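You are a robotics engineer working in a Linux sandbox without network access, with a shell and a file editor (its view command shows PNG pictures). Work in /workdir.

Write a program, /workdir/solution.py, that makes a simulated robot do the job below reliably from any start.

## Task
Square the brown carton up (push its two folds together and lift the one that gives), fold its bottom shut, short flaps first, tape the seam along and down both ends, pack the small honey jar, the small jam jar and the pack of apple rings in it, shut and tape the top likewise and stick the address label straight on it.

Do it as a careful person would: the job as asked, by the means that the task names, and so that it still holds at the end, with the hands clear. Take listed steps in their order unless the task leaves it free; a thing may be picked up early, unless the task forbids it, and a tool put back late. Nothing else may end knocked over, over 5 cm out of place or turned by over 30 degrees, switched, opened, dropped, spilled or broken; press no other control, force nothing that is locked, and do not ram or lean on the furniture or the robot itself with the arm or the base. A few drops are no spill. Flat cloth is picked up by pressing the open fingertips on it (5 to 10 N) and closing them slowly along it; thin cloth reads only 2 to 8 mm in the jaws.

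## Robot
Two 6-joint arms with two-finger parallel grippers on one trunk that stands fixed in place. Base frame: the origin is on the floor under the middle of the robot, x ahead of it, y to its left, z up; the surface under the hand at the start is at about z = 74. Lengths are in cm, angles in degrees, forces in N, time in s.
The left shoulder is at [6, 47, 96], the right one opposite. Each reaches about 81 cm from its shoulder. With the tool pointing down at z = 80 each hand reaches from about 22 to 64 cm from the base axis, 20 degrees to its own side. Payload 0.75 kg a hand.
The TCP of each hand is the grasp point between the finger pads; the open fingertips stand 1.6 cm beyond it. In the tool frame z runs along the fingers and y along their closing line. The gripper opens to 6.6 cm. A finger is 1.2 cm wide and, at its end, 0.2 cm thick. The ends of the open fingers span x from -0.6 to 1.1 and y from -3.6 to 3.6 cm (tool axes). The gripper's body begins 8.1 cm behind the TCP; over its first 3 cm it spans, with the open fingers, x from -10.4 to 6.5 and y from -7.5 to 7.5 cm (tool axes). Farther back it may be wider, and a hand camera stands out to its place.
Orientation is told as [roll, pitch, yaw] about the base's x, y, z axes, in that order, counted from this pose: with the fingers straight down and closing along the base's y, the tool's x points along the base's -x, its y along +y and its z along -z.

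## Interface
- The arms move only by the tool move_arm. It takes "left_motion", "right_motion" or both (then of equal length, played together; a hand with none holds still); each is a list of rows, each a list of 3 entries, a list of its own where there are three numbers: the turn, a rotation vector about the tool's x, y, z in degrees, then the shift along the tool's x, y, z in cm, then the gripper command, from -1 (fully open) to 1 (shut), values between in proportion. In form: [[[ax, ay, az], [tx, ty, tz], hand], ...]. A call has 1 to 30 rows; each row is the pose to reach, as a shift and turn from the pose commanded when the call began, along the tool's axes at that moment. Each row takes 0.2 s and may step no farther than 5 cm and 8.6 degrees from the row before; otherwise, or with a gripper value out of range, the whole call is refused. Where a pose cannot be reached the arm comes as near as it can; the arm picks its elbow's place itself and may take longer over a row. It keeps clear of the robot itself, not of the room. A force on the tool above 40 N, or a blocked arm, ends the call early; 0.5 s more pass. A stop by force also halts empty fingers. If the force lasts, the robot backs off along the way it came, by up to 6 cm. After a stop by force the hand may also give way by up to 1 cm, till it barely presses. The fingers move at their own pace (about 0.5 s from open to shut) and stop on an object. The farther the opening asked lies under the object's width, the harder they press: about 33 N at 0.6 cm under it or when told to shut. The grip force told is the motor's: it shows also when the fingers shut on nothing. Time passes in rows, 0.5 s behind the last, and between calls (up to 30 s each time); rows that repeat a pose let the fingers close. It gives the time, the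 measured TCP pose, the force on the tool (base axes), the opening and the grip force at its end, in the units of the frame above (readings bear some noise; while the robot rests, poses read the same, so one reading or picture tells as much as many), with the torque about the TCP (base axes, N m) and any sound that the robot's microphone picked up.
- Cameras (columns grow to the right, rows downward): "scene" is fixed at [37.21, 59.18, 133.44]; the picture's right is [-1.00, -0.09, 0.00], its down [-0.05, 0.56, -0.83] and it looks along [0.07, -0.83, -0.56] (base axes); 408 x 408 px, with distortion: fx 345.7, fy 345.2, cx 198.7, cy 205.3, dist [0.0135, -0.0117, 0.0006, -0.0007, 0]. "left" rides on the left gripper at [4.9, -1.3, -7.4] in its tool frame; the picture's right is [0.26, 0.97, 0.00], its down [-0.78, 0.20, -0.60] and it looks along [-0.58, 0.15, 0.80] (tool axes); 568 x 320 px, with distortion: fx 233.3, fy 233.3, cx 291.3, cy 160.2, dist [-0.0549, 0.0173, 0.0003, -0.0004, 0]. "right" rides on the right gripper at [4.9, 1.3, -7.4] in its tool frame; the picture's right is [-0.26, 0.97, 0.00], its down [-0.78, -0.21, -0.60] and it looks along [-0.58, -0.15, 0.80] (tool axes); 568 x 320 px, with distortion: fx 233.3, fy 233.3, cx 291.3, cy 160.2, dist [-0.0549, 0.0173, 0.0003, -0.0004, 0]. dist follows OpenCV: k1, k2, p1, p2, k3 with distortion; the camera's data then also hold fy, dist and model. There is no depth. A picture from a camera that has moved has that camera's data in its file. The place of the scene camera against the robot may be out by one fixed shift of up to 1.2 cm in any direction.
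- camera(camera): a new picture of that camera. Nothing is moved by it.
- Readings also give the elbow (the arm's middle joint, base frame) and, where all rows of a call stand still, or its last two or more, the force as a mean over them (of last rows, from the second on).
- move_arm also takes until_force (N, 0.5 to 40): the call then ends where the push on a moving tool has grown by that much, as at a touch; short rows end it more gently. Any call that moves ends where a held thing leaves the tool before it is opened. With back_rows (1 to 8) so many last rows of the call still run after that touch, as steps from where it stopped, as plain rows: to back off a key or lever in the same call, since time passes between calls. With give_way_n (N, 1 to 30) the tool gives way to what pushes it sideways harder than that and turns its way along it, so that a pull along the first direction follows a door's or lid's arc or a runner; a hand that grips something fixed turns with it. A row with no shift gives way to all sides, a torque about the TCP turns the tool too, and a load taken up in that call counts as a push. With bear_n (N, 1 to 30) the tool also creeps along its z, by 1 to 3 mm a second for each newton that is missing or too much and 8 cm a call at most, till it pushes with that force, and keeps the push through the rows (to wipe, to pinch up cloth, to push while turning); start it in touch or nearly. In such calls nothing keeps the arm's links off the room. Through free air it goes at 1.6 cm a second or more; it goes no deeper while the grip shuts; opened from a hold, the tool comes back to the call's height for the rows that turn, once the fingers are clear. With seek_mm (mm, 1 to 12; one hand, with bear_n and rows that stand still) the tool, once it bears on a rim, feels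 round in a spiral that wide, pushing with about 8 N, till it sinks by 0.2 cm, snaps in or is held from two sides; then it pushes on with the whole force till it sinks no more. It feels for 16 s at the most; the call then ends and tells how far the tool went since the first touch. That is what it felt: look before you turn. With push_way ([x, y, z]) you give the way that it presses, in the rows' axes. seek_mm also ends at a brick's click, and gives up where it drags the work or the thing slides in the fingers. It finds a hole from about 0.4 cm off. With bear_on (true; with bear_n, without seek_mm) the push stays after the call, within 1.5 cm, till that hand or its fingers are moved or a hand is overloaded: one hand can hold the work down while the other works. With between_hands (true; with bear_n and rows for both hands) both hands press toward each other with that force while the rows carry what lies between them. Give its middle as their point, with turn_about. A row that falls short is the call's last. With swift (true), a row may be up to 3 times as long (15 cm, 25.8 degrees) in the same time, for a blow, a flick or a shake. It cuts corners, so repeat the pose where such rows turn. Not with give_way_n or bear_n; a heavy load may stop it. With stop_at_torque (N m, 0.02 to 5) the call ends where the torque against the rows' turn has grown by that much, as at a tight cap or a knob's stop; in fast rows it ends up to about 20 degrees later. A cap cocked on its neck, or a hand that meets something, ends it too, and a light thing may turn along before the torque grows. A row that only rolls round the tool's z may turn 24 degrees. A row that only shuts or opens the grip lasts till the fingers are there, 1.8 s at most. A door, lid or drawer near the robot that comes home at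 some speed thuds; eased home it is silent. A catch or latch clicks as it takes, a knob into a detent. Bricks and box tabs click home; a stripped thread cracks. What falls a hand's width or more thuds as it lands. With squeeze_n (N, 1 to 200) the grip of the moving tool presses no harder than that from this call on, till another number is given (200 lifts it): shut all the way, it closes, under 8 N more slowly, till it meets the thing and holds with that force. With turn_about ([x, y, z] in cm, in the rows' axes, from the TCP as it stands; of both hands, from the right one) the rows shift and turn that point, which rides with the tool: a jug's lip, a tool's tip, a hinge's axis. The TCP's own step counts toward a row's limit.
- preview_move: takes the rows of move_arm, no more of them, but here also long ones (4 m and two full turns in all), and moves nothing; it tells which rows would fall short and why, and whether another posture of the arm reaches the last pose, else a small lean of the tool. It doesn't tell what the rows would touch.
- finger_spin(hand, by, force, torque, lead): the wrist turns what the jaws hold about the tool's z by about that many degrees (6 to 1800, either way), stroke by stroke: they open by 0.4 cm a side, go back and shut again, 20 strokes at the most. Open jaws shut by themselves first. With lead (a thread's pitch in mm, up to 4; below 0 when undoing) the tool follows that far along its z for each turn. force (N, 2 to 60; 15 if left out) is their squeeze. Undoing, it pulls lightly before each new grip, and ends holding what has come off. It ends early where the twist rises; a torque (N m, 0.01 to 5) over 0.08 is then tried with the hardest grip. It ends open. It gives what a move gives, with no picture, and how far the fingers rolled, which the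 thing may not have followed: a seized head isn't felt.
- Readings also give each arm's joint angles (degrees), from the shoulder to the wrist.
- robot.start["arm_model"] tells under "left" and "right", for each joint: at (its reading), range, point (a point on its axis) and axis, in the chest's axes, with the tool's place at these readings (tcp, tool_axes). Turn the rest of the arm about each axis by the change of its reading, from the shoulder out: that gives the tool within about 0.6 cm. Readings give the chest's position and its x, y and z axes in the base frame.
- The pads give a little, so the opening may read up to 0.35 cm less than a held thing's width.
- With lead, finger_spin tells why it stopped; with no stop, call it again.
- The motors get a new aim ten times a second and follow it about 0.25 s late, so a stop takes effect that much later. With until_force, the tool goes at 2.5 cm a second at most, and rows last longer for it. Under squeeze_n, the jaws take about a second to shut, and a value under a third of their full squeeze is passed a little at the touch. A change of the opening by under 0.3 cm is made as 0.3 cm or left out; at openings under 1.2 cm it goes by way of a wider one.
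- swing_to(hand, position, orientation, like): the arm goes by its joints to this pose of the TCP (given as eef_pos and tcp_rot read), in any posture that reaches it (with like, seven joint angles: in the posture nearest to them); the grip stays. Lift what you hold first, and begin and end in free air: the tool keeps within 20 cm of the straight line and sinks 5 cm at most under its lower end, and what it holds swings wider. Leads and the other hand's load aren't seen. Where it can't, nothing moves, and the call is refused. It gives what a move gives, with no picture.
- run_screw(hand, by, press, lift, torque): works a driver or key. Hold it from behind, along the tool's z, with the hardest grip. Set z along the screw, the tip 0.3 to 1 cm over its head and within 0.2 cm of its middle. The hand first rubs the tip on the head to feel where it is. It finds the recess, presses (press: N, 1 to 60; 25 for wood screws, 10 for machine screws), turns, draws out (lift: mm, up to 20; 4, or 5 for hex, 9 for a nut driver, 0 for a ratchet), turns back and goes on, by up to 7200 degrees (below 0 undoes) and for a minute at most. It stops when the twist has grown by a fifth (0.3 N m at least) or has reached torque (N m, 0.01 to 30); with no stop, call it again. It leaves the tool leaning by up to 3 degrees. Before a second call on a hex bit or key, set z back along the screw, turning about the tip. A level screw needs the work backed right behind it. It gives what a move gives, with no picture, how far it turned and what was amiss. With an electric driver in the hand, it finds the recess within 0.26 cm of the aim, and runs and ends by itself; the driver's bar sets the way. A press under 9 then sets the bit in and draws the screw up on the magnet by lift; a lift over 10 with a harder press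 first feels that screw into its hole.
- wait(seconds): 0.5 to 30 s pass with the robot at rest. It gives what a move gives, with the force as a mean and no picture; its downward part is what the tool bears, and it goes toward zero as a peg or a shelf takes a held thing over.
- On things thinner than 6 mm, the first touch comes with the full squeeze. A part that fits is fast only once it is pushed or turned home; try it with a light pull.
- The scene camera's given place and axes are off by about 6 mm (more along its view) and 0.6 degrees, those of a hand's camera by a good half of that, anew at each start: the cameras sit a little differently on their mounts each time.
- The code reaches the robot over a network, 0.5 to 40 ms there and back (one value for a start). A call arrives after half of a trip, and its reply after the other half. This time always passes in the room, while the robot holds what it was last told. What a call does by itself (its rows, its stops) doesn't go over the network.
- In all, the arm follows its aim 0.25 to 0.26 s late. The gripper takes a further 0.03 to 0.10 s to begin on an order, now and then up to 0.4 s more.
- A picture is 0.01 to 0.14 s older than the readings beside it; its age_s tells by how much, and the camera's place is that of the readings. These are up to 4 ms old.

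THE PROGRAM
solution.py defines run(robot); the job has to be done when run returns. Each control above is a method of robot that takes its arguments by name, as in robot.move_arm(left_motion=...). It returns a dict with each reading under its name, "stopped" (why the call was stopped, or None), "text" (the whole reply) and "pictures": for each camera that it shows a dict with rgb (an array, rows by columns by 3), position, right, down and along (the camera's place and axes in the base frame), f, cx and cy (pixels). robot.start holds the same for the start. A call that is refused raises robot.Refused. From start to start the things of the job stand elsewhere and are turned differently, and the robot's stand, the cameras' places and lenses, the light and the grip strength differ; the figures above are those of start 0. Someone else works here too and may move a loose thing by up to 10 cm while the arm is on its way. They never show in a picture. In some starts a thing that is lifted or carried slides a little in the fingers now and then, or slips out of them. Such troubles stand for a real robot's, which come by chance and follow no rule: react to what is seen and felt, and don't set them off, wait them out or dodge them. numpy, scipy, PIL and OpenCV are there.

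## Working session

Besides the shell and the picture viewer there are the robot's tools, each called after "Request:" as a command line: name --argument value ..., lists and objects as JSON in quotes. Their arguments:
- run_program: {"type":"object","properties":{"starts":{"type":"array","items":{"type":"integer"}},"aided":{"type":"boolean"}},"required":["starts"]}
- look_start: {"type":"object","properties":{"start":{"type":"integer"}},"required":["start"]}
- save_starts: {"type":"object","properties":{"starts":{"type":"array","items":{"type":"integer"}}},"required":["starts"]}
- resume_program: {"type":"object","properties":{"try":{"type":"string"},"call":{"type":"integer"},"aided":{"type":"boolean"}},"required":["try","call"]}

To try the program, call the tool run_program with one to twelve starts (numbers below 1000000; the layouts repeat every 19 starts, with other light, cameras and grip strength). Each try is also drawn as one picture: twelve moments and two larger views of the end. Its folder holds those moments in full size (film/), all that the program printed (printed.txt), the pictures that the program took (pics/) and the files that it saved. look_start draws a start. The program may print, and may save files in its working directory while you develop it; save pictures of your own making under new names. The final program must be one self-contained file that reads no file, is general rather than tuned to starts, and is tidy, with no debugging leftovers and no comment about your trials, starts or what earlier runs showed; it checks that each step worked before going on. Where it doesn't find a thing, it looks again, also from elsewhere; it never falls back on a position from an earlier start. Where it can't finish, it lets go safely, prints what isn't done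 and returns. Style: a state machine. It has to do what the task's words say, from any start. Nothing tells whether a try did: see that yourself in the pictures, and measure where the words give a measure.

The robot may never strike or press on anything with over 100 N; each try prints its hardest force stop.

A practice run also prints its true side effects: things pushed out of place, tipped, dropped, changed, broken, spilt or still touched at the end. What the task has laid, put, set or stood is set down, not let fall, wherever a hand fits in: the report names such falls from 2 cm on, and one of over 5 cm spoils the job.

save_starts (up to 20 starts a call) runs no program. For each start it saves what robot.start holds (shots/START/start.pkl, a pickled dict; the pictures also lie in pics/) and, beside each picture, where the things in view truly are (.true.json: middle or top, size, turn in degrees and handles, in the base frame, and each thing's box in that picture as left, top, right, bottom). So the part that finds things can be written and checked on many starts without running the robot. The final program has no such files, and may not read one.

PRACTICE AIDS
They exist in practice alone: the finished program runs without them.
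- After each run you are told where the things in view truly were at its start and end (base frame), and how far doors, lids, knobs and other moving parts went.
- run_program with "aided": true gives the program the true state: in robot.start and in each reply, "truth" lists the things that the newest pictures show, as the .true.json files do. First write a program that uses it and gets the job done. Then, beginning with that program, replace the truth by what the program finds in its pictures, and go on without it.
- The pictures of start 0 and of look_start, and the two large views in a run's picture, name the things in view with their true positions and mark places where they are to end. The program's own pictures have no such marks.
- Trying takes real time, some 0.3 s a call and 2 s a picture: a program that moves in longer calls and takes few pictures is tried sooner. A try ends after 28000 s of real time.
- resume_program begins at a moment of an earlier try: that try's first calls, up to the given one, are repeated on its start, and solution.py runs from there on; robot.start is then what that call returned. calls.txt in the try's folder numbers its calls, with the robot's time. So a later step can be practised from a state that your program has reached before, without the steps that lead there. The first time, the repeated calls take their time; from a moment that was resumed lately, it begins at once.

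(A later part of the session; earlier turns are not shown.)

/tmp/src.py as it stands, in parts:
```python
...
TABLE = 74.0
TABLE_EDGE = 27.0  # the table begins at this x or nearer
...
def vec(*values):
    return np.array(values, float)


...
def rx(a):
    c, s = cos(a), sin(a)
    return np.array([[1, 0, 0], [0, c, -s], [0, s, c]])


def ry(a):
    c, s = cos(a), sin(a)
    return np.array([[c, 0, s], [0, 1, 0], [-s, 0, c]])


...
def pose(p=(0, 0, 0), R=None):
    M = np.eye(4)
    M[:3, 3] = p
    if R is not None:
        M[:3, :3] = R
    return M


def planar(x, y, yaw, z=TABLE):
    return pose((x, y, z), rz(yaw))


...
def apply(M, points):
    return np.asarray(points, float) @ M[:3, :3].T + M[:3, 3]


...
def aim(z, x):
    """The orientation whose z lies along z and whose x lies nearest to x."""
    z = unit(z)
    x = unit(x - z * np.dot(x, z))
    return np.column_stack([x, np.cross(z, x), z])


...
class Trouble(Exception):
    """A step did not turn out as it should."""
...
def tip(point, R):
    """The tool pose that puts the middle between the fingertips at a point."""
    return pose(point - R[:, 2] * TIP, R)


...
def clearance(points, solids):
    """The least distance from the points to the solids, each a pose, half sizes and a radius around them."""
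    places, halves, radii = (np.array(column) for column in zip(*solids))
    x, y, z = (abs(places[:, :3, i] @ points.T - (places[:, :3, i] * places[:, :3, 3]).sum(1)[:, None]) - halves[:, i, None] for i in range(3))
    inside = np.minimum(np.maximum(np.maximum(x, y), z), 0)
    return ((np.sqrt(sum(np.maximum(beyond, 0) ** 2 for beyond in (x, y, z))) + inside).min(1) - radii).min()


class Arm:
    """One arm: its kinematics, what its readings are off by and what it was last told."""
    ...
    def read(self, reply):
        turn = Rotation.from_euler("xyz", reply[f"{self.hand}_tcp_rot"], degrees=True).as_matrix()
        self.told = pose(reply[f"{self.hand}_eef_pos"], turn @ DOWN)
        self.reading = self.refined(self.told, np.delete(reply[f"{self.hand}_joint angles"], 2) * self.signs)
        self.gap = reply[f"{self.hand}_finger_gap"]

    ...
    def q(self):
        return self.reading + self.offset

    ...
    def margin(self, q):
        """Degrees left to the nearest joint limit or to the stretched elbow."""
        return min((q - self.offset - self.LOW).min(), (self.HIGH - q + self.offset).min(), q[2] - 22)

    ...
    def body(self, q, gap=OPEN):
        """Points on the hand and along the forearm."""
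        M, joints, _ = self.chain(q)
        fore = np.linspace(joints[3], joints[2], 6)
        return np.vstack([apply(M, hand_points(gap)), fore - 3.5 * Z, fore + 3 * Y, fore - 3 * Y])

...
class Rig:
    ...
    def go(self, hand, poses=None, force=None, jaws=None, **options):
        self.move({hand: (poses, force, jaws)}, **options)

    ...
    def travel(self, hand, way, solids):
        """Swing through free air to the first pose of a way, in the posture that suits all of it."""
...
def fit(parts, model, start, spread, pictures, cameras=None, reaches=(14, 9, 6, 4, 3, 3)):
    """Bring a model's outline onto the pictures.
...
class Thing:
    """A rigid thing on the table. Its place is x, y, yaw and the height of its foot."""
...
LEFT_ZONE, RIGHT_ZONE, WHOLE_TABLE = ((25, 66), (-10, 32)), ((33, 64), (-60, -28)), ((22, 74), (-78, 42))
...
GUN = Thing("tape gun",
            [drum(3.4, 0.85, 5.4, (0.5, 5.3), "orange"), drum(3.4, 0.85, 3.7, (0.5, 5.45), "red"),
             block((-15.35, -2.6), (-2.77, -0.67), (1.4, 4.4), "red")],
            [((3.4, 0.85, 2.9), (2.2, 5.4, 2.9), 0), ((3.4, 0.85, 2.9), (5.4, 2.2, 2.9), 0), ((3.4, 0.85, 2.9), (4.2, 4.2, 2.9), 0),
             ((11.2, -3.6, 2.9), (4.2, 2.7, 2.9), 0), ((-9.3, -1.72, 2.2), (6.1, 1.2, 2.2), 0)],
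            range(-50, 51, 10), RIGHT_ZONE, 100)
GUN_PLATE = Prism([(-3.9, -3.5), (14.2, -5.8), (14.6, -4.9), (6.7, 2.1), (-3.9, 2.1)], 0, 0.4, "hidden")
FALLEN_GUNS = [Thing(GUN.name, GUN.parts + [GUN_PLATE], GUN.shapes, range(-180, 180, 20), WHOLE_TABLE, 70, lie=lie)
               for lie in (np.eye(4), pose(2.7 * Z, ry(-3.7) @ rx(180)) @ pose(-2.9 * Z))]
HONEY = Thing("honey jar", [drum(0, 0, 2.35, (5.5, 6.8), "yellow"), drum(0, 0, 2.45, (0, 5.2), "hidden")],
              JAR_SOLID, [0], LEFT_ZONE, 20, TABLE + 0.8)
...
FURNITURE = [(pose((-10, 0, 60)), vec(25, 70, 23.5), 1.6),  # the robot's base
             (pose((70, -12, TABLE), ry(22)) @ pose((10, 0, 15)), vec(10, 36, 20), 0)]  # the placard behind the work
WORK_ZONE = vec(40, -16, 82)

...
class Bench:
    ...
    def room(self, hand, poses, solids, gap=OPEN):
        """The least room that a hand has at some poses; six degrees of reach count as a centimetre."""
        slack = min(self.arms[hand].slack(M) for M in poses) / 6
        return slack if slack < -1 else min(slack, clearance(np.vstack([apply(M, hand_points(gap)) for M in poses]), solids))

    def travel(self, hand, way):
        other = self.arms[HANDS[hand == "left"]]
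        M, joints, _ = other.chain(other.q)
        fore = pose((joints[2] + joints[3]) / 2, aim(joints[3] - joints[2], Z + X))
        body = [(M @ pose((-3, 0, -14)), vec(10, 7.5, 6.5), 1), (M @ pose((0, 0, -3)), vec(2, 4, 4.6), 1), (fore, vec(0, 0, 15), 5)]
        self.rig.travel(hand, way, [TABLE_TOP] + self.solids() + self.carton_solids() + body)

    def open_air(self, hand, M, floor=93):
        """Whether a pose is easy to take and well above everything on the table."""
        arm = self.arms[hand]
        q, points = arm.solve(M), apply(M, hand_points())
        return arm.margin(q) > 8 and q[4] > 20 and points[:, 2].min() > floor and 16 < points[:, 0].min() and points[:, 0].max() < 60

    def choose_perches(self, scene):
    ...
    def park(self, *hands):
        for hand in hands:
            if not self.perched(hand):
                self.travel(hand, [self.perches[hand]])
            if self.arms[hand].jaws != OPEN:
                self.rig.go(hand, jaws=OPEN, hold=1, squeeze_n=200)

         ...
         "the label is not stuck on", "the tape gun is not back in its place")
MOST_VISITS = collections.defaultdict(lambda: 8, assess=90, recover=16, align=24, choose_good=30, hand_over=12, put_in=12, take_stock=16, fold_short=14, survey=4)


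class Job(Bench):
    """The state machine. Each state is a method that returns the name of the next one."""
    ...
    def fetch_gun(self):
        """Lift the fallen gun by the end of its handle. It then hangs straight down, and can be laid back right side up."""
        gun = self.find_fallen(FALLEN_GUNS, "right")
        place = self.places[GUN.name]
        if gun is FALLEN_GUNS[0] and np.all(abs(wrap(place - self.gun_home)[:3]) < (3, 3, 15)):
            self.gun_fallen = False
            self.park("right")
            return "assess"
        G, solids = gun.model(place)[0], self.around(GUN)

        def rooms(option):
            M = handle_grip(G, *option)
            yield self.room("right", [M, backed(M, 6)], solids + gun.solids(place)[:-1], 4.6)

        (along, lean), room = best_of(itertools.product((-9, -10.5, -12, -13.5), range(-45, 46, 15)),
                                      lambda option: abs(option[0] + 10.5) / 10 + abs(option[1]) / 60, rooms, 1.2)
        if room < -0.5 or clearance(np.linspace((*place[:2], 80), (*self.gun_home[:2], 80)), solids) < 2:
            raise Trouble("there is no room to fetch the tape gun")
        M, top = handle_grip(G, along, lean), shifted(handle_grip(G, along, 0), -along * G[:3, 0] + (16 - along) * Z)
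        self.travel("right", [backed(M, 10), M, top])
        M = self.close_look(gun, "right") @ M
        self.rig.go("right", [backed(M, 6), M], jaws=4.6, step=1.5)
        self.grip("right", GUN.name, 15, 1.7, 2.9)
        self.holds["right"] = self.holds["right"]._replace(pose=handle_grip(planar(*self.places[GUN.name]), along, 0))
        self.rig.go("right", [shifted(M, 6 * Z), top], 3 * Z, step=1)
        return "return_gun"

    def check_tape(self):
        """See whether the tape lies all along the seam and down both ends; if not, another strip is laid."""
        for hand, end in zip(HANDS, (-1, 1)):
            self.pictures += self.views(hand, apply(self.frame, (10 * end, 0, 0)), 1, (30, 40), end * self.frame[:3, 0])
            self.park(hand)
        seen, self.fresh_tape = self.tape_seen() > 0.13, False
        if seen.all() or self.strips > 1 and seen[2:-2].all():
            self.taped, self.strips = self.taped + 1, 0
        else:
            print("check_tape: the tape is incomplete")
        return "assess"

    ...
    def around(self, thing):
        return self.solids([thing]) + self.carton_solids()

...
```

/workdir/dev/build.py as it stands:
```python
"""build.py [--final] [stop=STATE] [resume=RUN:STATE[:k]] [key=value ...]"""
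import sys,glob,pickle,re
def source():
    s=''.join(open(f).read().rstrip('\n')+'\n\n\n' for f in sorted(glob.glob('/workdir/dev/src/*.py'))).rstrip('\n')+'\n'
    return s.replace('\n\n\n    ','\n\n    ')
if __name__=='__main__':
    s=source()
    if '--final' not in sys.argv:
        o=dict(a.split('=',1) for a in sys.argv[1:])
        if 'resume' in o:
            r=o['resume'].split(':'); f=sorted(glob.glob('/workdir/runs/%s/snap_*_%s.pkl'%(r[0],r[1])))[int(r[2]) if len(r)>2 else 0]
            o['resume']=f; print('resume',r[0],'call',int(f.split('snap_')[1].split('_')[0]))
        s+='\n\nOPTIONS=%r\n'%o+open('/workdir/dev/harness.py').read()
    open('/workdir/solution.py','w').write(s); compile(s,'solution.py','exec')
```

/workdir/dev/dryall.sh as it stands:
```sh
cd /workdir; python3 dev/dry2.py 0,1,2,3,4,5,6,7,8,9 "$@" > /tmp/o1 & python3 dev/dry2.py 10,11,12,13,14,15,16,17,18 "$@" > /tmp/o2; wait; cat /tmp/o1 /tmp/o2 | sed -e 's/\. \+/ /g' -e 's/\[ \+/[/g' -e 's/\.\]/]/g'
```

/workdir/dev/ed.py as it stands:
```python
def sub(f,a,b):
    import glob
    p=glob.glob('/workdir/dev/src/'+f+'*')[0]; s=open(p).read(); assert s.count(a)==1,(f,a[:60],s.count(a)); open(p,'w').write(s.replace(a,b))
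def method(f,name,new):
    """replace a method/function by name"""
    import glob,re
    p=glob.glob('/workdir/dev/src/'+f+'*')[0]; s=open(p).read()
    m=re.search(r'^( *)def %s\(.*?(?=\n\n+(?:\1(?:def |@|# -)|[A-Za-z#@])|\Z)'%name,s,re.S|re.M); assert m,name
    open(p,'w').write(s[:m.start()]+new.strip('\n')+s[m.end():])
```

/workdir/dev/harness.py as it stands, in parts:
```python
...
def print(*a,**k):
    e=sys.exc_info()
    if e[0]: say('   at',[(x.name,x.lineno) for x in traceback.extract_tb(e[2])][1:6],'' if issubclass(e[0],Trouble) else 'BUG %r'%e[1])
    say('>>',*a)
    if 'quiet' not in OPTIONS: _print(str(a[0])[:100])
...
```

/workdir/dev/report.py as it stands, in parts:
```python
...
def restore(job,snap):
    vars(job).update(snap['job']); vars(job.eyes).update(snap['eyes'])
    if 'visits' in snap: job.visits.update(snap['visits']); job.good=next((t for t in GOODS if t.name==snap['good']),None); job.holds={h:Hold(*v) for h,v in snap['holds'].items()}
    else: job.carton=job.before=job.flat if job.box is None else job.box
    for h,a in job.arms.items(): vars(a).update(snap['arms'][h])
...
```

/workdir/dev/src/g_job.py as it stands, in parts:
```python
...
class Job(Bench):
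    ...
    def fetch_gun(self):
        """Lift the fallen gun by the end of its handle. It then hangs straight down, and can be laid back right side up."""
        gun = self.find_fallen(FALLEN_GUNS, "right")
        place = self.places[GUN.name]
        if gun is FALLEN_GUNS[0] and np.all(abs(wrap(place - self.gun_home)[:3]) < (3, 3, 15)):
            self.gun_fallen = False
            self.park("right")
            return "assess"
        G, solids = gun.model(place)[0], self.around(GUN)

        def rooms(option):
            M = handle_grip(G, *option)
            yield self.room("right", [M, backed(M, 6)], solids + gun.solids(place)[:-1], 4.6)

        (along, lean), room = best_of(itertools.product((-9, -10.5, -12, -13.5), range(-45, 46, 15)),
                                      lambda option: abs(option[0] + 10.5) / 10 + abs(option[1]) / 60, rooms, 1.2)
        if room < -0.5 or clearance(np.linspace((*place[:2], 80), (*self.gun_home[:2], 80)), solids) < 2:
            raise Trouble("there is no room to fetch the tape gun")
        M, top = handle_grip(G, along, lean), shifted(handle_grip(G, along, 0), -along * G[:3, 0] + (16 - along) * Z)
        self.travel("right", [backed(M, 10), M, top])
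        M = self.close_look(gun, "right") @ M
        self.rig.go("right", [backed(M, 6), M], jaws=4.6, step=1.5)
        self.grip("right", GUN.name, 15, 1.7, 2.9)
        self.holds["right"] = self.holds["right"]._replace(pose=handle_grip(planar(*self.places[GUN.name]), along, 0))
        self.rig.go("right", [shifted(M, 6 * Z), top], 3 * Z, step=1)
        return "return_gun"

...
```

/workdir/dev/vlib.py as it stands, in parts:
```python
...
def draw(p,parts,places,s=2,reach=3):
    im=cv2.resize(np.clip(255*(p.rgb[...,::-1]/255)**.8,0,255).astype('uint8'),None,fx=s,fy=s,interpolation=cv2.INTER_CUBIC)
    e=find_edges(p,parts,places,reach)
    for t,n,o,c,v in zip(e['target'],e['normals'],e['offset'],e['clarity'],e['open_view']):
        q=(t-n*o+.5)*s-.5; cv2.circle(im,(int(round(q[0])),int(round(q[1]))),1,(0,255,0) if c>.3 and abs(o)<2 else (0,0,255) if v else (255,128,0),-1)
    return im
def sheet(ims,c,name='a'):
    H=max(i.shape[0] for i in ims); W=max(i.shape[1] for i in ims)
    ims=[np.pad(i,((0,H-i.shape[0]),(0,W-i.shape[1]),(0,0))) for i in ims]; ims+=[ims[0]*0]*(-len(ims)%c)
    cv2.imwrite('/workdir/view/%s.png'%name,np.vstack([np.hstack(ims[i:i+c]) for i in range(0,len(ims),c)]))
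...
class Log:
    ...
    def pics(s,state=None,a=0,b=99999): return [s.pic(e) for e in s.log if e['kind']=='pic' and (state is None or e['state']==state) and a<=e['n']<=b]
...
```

View /workdir/view/a.png

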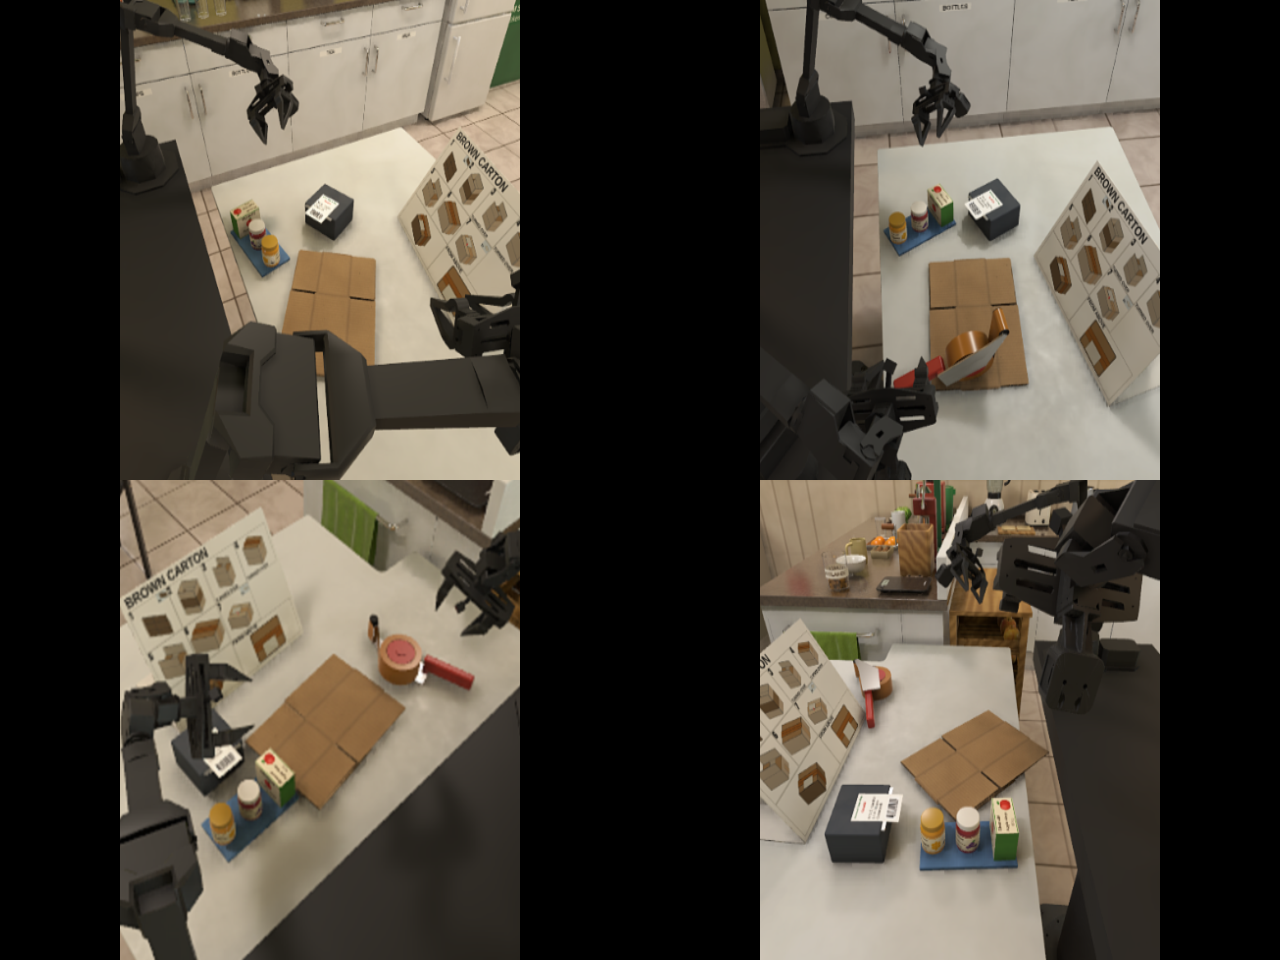

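View /workdir/view/b.png

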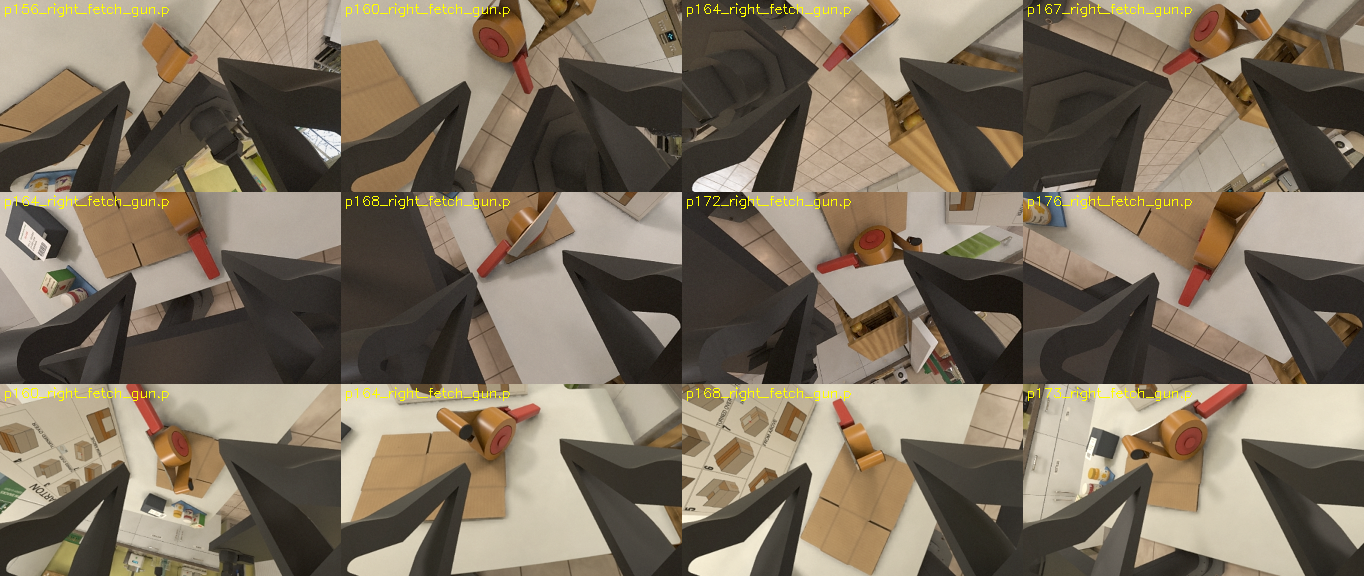

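```bash
cd /workdir; cat > /tmp/fe.py <<'E'
exec(open('/workdir/dev/vlib.py').read())
import copy
ST=pickle.load(open('/workdir/shots/0/start.pkl','rb'))
class L2(Log):
    def __init__(s,run):
        s.log=pickle.load(open('/workdir/runs/%s/log.pkl'%run,'rb')); f=sorted(glob.glob('/workdir/runs/%s/snap_*.pkl'%run))[-1]; s.snap=snap=pickle.load(open(f,'rb')); s.start=snap['start']
        s.dir='/workdir/runs/%s/'%run; s.job=job=Job(s); restore(job,snap); job.rig.wait=lambda t:None
ims=[]
for run,a,b in (('075_start5',158,175),('075_start3',162,178),('075_start2',154,168)):
    lg=L2(run); job=lg.job; P=lg.pics(None,a,b); t=[t for p in P for t in p.truth if 'gun' in t['name']][0]; c=apply(job.dev_T,t['centre'])
    parts=FALLEN_GUNS[0].parts
    def model(x): return [planar(*x[:3],x[3])@pose(R=ry(-x[4])@rx(-90))@pose(-2.9*Z)]*len(parts)
    r=max((fit(parts,model,(c[0],c[1],t['yaw']+d,c[2],tt),(1,1,5,1,8),P) for d in(0,180) for tt in(5,15,25)),key=merit); print(run,c,t['yaw'],r[0],r[2].tolist())
    ims+=[draw(P[i],parts,model(r[0]),1) for i in np.argsort(-r[2][:,1])[:2]]
sheet(ims,2)
E
python3 /tmp/fe.py
```

```text
075_start5 [ 60.11 -43.97  79.6 ] 136.0 [ 59.75 -43.9  135.41  79.64  23.66] [[101, 96], [117, 115], [83, 101], [97, 98]]
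075_start3 [ 42.59 -27.24  79.6 ] 6.0 [ 42.98 -27.28   7.34  79.65  23.11] [[82, 100], [107, 109], [106, 125], [85, 117]]
075_start2 [ 30.52 -62.17  78.1 ] -2.0 [ 30.65 -62.03  -1.45  78.25  34.27] [[48, 72], [116, 113], [80, 103], [117, 121]]
```

```bash
cd /workdir; cat > /tmp/e3.py <<'E'
exec(open('/workdir/dev/ed.py').read())
sub('d','''FALLEN_GUNS = [Thing(GUN.name, GUN.parts + [GUN_PLATE], GUN.shapes, range(-180, 180, 20), WHOLE_TABLE, 70, lie=lie)
               for lie in (np.eye(4), pose(2.7 * Z, ry(-3.7) @ rx(180)) @ pose(-2.9 * Z))]
''','''FALLEN_GUNS = GUN_ON_PLATE, GUN_ON_ROLL, GUN_ON_EDGE = [
    Thing(GUN.name, GUN.parts + [GUN_PLATE], GUN.shapes, range(-180, 180, 20), WHOLE_TABLE, 70, lie=pose(height * Z, R) @ pose(-2.9 * Z))
    for height, R in ((2.9, np.eye(3)), (2.7, ry(-3.7) @ rx(180)), (5.6, ry(-23.5) @ rx(-90)))]
''')
sub('f','''             (pose((70, -12, TABLE), ry(22)) @ pose((10, 0, 15)), vec(10, 36, 20), 0)]  # the placard behind the work
''','''             (pose((6, -47, 86)), vec(0, 0, 6), 8.5),  # the foot of its right arm
             (pose((70, -12, TABLE), ry(22)) @ pose((10, 0, 15)), vec(10, 36, 20), 0),  # the placard behind the work
             (pose((60, -106, 90)), vec(40, 30, 45), 0)]  # the counter on the right, and what stands on it
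''')
sub('f','''        return arm.margin(q) > 8 and q[4] > 20 and points[:, 2].min() > floor and 16 < points[:, 0].min() and points[:, 0].max() < 60
''','''        return arm.margin(q) > 8 and q[4] > 20 and np.all(points > (16, -66, floor)) and points[:, 0].max() < 60
''')
sub('g','''        if gun is FALLEN_GUNS[0] and''','''        if gun is GUN_ON_EDGE:
            return "topple_gun"
        if gun is GUN_ON_PLATE and''')
sub('g','''    def check_tape(self):''','''    def topple_gun(self):
        """Tip the gun that has come to stand on its edge over, to the side where it has room."""
        G, solids = GUN_ON_EDGE.model(self.places[GUN.name])[0], self.around(GUN)
        axle = apply(G, (3.4, 0.85, 2.9))
        push = max((-G[:3, 2], G[:3, 2]), key=lambda way: min(clearance((axle + 9 * way)[None], solids), (axle + 9 * way)[0] - TABLE_EDGE, 6))
        way = [tip(axle + push * along + height * Z, aim(-Z, G[:3, 0])) for along, height in ((-5.5, 14), (-5.5, 3.5), (3, 3.5), (3, 14))]
        if self.room("right", way, solids, 0) < 0:
            raise Trouble("there is no room to tip the tape gun over")
        self.travel("right", way)
        self.rig.go("right", way, jaws=0, step=1)
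        self.park("right")
        return "assess"

    def check_tape(self):''')
sub('g','''take_stock=16, fold_short=14, survey=4)''','''take_stock=16,
                                      fold_short=14, fetch_gun=12, survey=4)''')
E
python3 /tmp/e3.py; python3 - <<'E'
exec(open('/workdir/dev/vlib.py').read())
ST0=pickle.load(open('/workdir/shots/0/start.pkl','rb')); a=Arm('right',ST0)
for q in((35,11,143,-174,-39,-4),(34,-1,134,-174,-61,-3)): print([round(clearance(a.body(vec(*q)),[s]),1) for s in FURNITURE])
# how far right did normal runs go?
for run in sorted(glob.glob('/workdir/runs/074_start*')):
    log=pickle.load(open(run+'/log.pkl','rb')); m=(0,''); c=(9,'')
    for e in log[::1]:
        if 'right_eef_pos' in e['reply']:
            a.read(e['reply']); P=a.body(a.q); m=min(m,(round(P[:,1].min()),e['state'])); c=min(c,(round(clearance(P,FURNITURE[1:2]),1),e['state']))
    print(run[-7:],m,c,end='; ')
E
bash dev/dryall.sh | cut -c1-260
```

```text
[np.float64(1.2), np.float64(2.1), np.float64(40.5), np.float64(32.9)]
[np.float64(4.6), np.float64(7.9), np.float64(41.6), np.float64(30.6)]
start20 (-71, 'take_stock') (np.float64(3.3), 'stand_up'); start21 (-76, 'take_stock') (np.float64(3.6), 'stand_up'); start24 (-83, 'take_stock') (np.float64(2.8), 'stand_up'); start26 (-71, 'take_stock') (np.float64(6.5), 'stand_up'); start27 (-72, 'take_stock') (9, ''); start28 (-79, 'take_stock') (np.float64(1.6), 'stand_up'); start29 (-77, 'take_stock') (np.float64(8.5), 'take_stock'); start31 (-77, 'take_stock') (np.float64(2.3), 'stand_up'); start33 (-71, 'take_stock') (np.float64(3.8), 'stand_up'); start34 (-72, 'take_stock') (np.float64(5.3), 'stand_up'); start37 (-72, 'take_stock') (9, ''); start51 (-72, 'take_stock') (9, ''); 0 align [51 -18 -72] 1.9 [20, 4] | turn_over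 [39 -17 -130] | hand_over h[36 1 0] | hand_over j[34 1 0] | hand_over p[30 -0 -90] n=372
1 align [42 -20 -48] 1.6 [15, 8] | turn_over [41 -18 -130] | hand_over j[34 4 0] | hand_over p[34 4 10] n=357
2 align [44 -24 -48] 1.8 [25, 4] | turn_over [37 -26 -120] | hand_over h[40 2 0] n=346
3 align [50 -12 -66] 1.3 [15, 12] | turn_over [39 -17 -125] | hand_over h[32 1 0] | hand_over j[34 1 0] | hand_over p[34 2 -70] n=371
4 clear_gun [roomr -1.1@1585] | align [42 -20 -48] 1.6 [20, 8] | stand_up [39 -16 -50] 2.0 | turn_over [36 -22 -135] | hand_over h[34 1 0] | hand_over j[34 1 0] | hand_over p[34 2 -30] n=381
5 align [44 -24 -48] 1.8 [25, 4] | turn_over [40 -18 -125] | hand_over h[32 1 0] | hand_over j[34 1 0] | hand_over p[34 2 -70] n=373
6 align [50 -14 -72] 1.8 [15, 8] | turn_over [39 -19 -125] | hand_over h[36 1 0] | hand_over j[34 1 0] | hand_over p[32 2 -10] n=371
7 align [42 -23 -48] 1.8 [20, 4] | turn_over [40 -19 -125] | hand_over h[36 1 0] | hand_over j[34 1 0] | hand_over p[31 -0 -10] n=371
8 align [44 -17 -48] 1.3 [15, 12] | turn_over [39 -21 -125] | hand_over h[31 1 0] | hand_over j[31 -0 0] | hand_over p[31 1 -70] n=375
9 align [42 -26 -48] 1.4 [25, 4] | turn_over [42 -25 -110] | hand_over h[40 2 0] n=347
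10 clear_gun [easr -10.8@1586, roomr -1.1@1583] | align [51 -17 -72] 1.9 [20, 4] | turn_over [39 -17 -140] | hand_over h[36 1 0] | hand_over j[34 1 0] | hand_over p[32 2 -30] n=380
11 clear_gun [roomr -1.2@1585] | align [46 -11 -90] 1.8 [20, 8] | turn_over [38 -17 -125] | hand_over h[32 1 0] | hand_over j[34 1 0] | hand_over p[34 2 -70] n=380
12 align [44 -23 -48] 1.7 [20, 4] | turn_over [38 -17 -125] | hand_over h[32 1 0] | hand_over j[34 1 0] | hand_over p[34 2 -70] n=370
13 clear_gun [roomr -1.2@1583] | align [50 -18 -72] 1.9 [20, 4] | turn_over [39 -17 -125] | hand_over h[32 1 0] | hand_over j[34 1 0] | hand_over p[34 2 -70] n=378
14 align [42 -18 -48] 1.4 [20, 4] | turn_over [39 -18 -125] | hand_over h[32 1 0] | hand_over j[34 1 0] | hand_over p[34 2 -30] n=368
15 align [44 -14 -48] 1.1 [20, 0] | turn_over [36 -18 -125] | hand_over h[32 1 0] | hand_over j[34 1 0] | hand_over p[34 2 -70] n=371
16 clear_gun [roomr -1.2@1583] | align [42 -28 -48] 0.9 [25, 4] | stand_up [38 -20 -46] 2.0 | turn_over [41 -22 -135] | hand_over h[43 -0 0] | hand_over p[34 1 -90] n=370
17 align [44 -24 -48] 1.8 [25, 4] | turn_over [37 -18 -125] | hand_over h[32 1 0] | hand_over j[34 1 0] | hand_over p[34 2 -70] n=371
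18 align [51 -12 -72] 1.4 [20, 8] | turn_over [39 -17 -125] | hand_over h[32 1 0] | hand_over j[34 1 0] | hand_over p[34 2 -70] n=370
```

```bash
cd /workdir; python3 - <<'E'
exec(open('/workdir/dev/ed.py').read())
sub('g','''abs(option[1]) / 60, rooms, 1.2)''','''abs(option[1]) / 60, rooms, 2.5)''')
E
rm -rf dev/src_076; cp -r dev/src dev/src_076; python3 dev/build.py quiet=1 minutes=85
```

```text
(no output)
```

Request:
run_program --starts '[200,201,202,203,204,205,206,207,208,209,210,211]' --aided true

```text
start 200: the program ran to its end; ended at 1214 s after 786 calls; force stops 0; side effects: none; picture: runs/076_start200/film.png
truly, at the start (base frame, cm): brown carton middle [51.5, -4.3, 74.2], turned -94.0 degrees; small honey jar middle [37.1, 23.2, 78.2], turned -23.0 degrees; brown carton inside top [47.3, -4.1, 81.3], turned -94.0 degrees; small jam jar middle [34.2, 16.5, 78.2], turned -23.0 degrees; pack of apple rings middle [31.3, 9.7, 78.3], turned -23.0 degrees; address label middle [53.9, 15.6, 81.5], turned -79.0 degrees; brown carton front bottom flap middle [43.1, -3.8, 74.2], turned to 0.0 degrees (shut 90.0, open 0.0); brown carton left bottom flap middle [43.7, -0.8, 74.8], turned to 0.0 degrees (shut 90.0, open 0.0); brown carton back bottom flap middle [42.3, -17.8, 75.1], turned to 0.0 degrees (shut 90.0, open 0.0); brown carton left wall middle [51.7, -1.3, 74.8], turned to 2.0 degrees (shut 90.0, open 0.0); farm goods board middle [34.2, 16.5, 74.4], turned -23.0 degrees; brown carton back wall middle [50.6, -18.3, 75.1], turned to 178.0 degrees (shut 90.0, open 0.0); label feeder middle [57.3, 16.3, 77.7], turned -79.0 degrees; brown carton left top flap middle [59.7, -1.8, 74.8], turned to 0.0 degrees (shut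 90.0, open 0.0); brown carton front top flap middle [59.9, -4.9, 74.2], turned to 0.0 degrees (shut 90.0, open 0.0); brown carton back top flap middle [59.0, -18.8, 75.1], turned to 0.0 degrees (shut 90.0, open 0.0)
truly, at the end (base frame, cm): brown carton middle [45.0, -12.4, 79.0], turned -50.0 degrees; address label middle [42.0, -14.9, 84.0], turned -140.0 degrees; brown carton right top flap middle [43.7, -22.1, 83.4], turned to 90.0 degrees (shut 90.0, open 0.0); red tape gun middle [44.1, -37.6, 76.9], turned 3.0 degrees; brown carton back top flap middle [36.7, -19.4, 83.8], turned to 90.2 degrees (shut 90.0, open 0.0); brown carton right wall middle [46.0, -24.8, 79.0], turned to 89.5 degrees (shut 90.0, open 0.0); brown carton back wall middle [34.0, -21.6, 79.0], turned to 90.5 degrees (shut 90.0, open 0.0); brown carton front top flap middle [42.2, -14.6, 83.8], turned to 90.3 degrees (shut 90.0, open 0.0); brown carton left top flap middle [35.3, -11.9, 83.4], turned to 90.0 degrees (shut 90.0, open 0.0); brown carton left wall middle [33.0, -9.2, 79.0], turned to 89.5 degrees (shut 90.0, open 0.0)
truly, parts that move: brown carton front bottom flap turns from 90 (shut) to 0 (open) degrees: 0 at the start, 0 to 90.4 on the way, 90.1 at the end; brown carton left bottom flap turns from 90 (shut) to 0 (open) degrees: 0 at the start, -0.2 to 104.7 on the way, 89.8 at the end; brown carton back bottom flap turns from 90 (shut) to 0 (open) degrees: 0 at the start, -1.5 to 90.3 on the way, 90 at the end; brown carton left wall turns from 90 (shut) to 0 (open) degrees: 2 at the start, 2 to 135 on the way, 89.5 at the end; brown carton back wall turns from 90 (shut) to 0 (open) degrees: 178 at the start, 45 to 178 on the way, 90.5 at the end; brown carton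 left top flap turns from 90 (shut) to 0 (open) degrees: 0 at the start, -1.8 to 103.5 on the way, 90 at the end; brown carton front top flap turns from 90 (shut) to 0 (open) degrees: 0 at the start, -0.5 to 90.3 on the way, 90.3 at the end; brown carton back top flap turns from 90 (shut) to 0 (open) degrees: 0 at the start, -0.3 to 90.4 on the way, 90.2 at the end

start 201: the program ran to its end; ended at 1719 s after 1069 calls; force stops 37, the hardest at 71 N; side effects: none; picture: runs/076_start201/film.png
truly, at the start (base frame, cm): brown carton middle [50.2, -0.7, 74.2], turned -99.0 degrees; small honey jar middle [44.8, 21.6, 78.2], turned -119.0 degrees; brown carton inside top [46.0, -0.1, 81.3], turned -99.0 degrees; small jam jar middle [38.4, 25.1, 78.2], turned -119.0 degrees; pack of apple rings middle [31.9, 28.6, 78.3], turned -119.0 degrees; address label middle [57.1, 20.6, 81.5], turned -75.0 degrees; brown carton back bottom flap middle [39.8, -13.3, 75.1], turned to 0.0 degrees (shut 90.0, open 0.0); brown carton front bottom flap middle [41.9, 0.6, 74.2], turned to 0.0 degrees (shut 90.0, open 0.0); brown carton right bottom flap middle [39.7, -16.3, 74.4], turned to -0.0 degrees (shut 90.0, open 0.0); brown carton left bottom flap middle [42.7, 3.5, 74.8], turned to 0.0 degrees (shut 90.0, open 0.0); brown carton back wall middle [48.1, -14.5, 75.1], turned to 178.0 degrees (shut 90.0, open 0.0); farm goods board middle [38.4, 25.1, 74.4], turned -119.0 degrees; brown carton right wall middle [47.7, -17.5, 74.4], turned to 2.0 degrees (shut 90.0, open 0.0); brown carton left wall middle [50.6, 2.3, 74.8], turned to 2.0 degrees (shut 90.0, open 0.0); brown carton back top flap middle [56.4, -15.8, 75.1], turned to 0.0 degrees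 (shut 90.0, open 0.0); brown carton right top flap middle [55.6, -18.7, 74.4], turned to -0.0 degrees (shut 90.0, open 0.0)
truly, at the end (base frame, cm): brown carton middle [45.4, -12.8, 79.0], turned -49.0 degrees; address label middle [42.4, -15.2, 84.0], turned -138.0 degrees; farm goods board middle [38.4, 25.1, 74.4], turned -119.0 degrees; label feeder middle [60.5, 21.5, 77.7], turned -75.0 degrees; brown carton left top flap middle [35.7, -12.5, 83.4], turned to 90.0 degrees (shut 90.0, open 0.0); brown carton front top flap middle [42.7, -15.1, 83.8], turned to 90.3 degrees (shut 90.0, open 0.0); brown carton left wall middle [33.3, -9.9, 79.0], turned to 88.9 degrees (shut 90.0, open 0.0); brown carton back top flap middle [37.3, -20.0, 83.8], turned to 90.2 degrees (shut 90.0, open 0.0); brown carton right top flap middle [44.3, -22.6, 83.4], turned to 90.0 degrees (shut 90.0, open 0.0); brown carton right wall middle [46.6, -25.3, 79.0], turned to 88.9 degrees (shut 90.0, open 0.0); red tape gun middle [48.0, -36.3, 76.9], turned 16.0 degrees
truly, parts that move: brown carton back bottom flap turns from 90 (shut) to 0 (open) degrees: 0 at the start, -2.2 to 90.3 on the way, 90 at the end; brown carton front bottom flap turns from 90 (shut) to 0 (open) degrees: 0 at the start, -0.7 to 90.4 on the way, 90 at the end; brown carton right bottom flap turns from 90 (shut) to 0 (open) degrees: -0 at the start, -0.1 to 102.4 on the way, 89.7 at the end; brown carton left bottom flap turns from 90 (shut) to 0 (open) degrees: 0 at the start, -0.1 to 100.5 on the way, 89.7 at the end; brown carton back wall turns from 90 (shut) to 0 (open) degrees: 178 at the start, 45 to 178 on the way, 91.1 at the end; brown carton right wall turns from 90 (shut) to 0 (open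) degrees: 2 at the start, 2 to 135 on the way, 88.9 at the end; brown carton left wall turns from 90 (shut) to 0 (open) degrees: 2 at the start, 2 to 135 on the way, 88.9 at the end; brown carton back top flap turns from 90 (shut) to 0 (open) degrees: 0 at the start, -1.5 to 90.4 on the way, 90.2 at the end

start 202: the program ran to its end; ended at 1215 s after 786 calls; force stops 2, the hardest at 44 N; side effects: none; picture: runs/076_start202/film.png
truly, at the start (base frame, cm): brown carton middle [44.7, -15.8, 74.2], turned -116.0 degrees; small honey jar middle [31.9, 17.5, 78.2], turned 61.0 degrees; brown carton inside top [40.9, -13.9, 81.3], turned -116.0 degrees; small jam jar middle [38.3, 14.0, 78.2], turned 61.0 degrees; pack of apple rings middle [44.8, 10.4, 78.3], turned 61.0 degrees; address label middle [56.6, 9.3, 81.5], turned -87.0 degrees; brown carton front bottom flap middle [37.2, -12.1, 74.2], turned to 0.0 degrees (shut 90.0, open 0.0); brown carton left bottom flap middle [38.8, -9.6, 74.8], turned to 0.0 degrees (shut 90.0, open 0.0); brown carton back bottom flap middle [31.1, -24.7, 75.1], turned to 0.0 degrees (shut 90.0, open 0.0); brown carton left wall middle [46.0, -13.1, 74.8], turned to 2.0 degrees (shut 90.0, open 0.0); brown carton back wall middle [38.6, -28.4, 75.1], turned to 178.0 degrees (shut 90.0, open 0.0); brown carton left top flap middle [53.2, -16.5, 74.8], turned to 0.0 degrees (shut 90.0, open 0.0); brown carton front top flap middle [52.3, -19.4, 74.2], turned to 0.0 degrees (shut 90.0, open 0.0); brown carton back top flap middle [46.2, -32.0, 75.1], turned to 0.0 degrees (shut 90.0, open 0.0); farm goods board middle [38.3, 14.0, 74.4], turned 61.0 degrees; label feeder middle [60.1, 9.5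, 77.7], turned -87.0 degrees
truly, at the end (base frame, cm): brown carton middle [44.9, -12.9, 79.0], turned -50.0 degrees; address label middle [42.0, -15.5, 84.0], turned -139.0 degrees; brown carton right top flap middle [43.8, -22.7, 83.4], turned to 90.0 degrees (shut 90.0, open 0.0); brown carton back top flap middle [36.8, -20.0, 83.8], turned to 90.2 degrees (shut 90.0, open 0.0); brown carton right wall middle [46.1, -25.4, 79.0], turned to 89.6 degrees (shut 90.0, open 0.0); red tape gun middle [45.1, -49.1, 76.9], turned 1.0 degrees; brown carton back wall middle [34.0, -22.3, 79.0], turned to 90.4 degrees (shut 90.0, open 0.0); brown carton front top flap middle [42.2, -15.3, 83.8], turned to 90.3 degrees (shut 90.0, open 0.0); brown carton left top flap middle [35.2, -12.6, 83.4], turned to 90.0 degrees (shut 90.0, open 0.0); brown carton left wall middle [32.9, -9.9, 79.0], turned to 89.6 degrees (shut 90.0, open 0.0)
truly, parts that move: brown carton front bottom flap turns from 90 (shut) to 0 (open) degrees: 0 at the start, 0 to 90.4 on the way, 90.2 at the end; brown carton left bottom flap turns from 90 (shut) to 0 (open) degrees: 0 at the start, 0 to 101.2 on the way, 89.8 at the end; brown carton back bottom flap turns from 90 (shut) to 0 (open) degrees: 0 at the start, -1.5 to 90.3 on the way, 90 at the end; brown carton left wall turns from 90 (shut) to 0 (open) degrees: 2 at the start, 2 to 135 on the way, 89.6 at the end; brown carton back wall turns from 90 (shut) to 0 (open) degrees: 178 at the start, 45 to 178 on the way, 90.4 at the end; brown carton left top flap turns from 90 (shut) to 0 (open) degrees: 0 at the start, -2.5 to 103.4 on the way, 90 at the end; brown carton front top flap turns from 90 (shut) to 0 (open) degrees: 0 at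 the start, -0.5 to 90.3 on the way, 90.3 at the end; brown carton back top flap turns from 90 (shut) to 0 (open) degrees: 0 at the start, -0.3 to 90.4 on the way, 90.2 at the end

start 203: the program ran to its end; ended at 1231 s after 795 calls; force stops 0; side effects: none; picture: runs/076_start203/film.png
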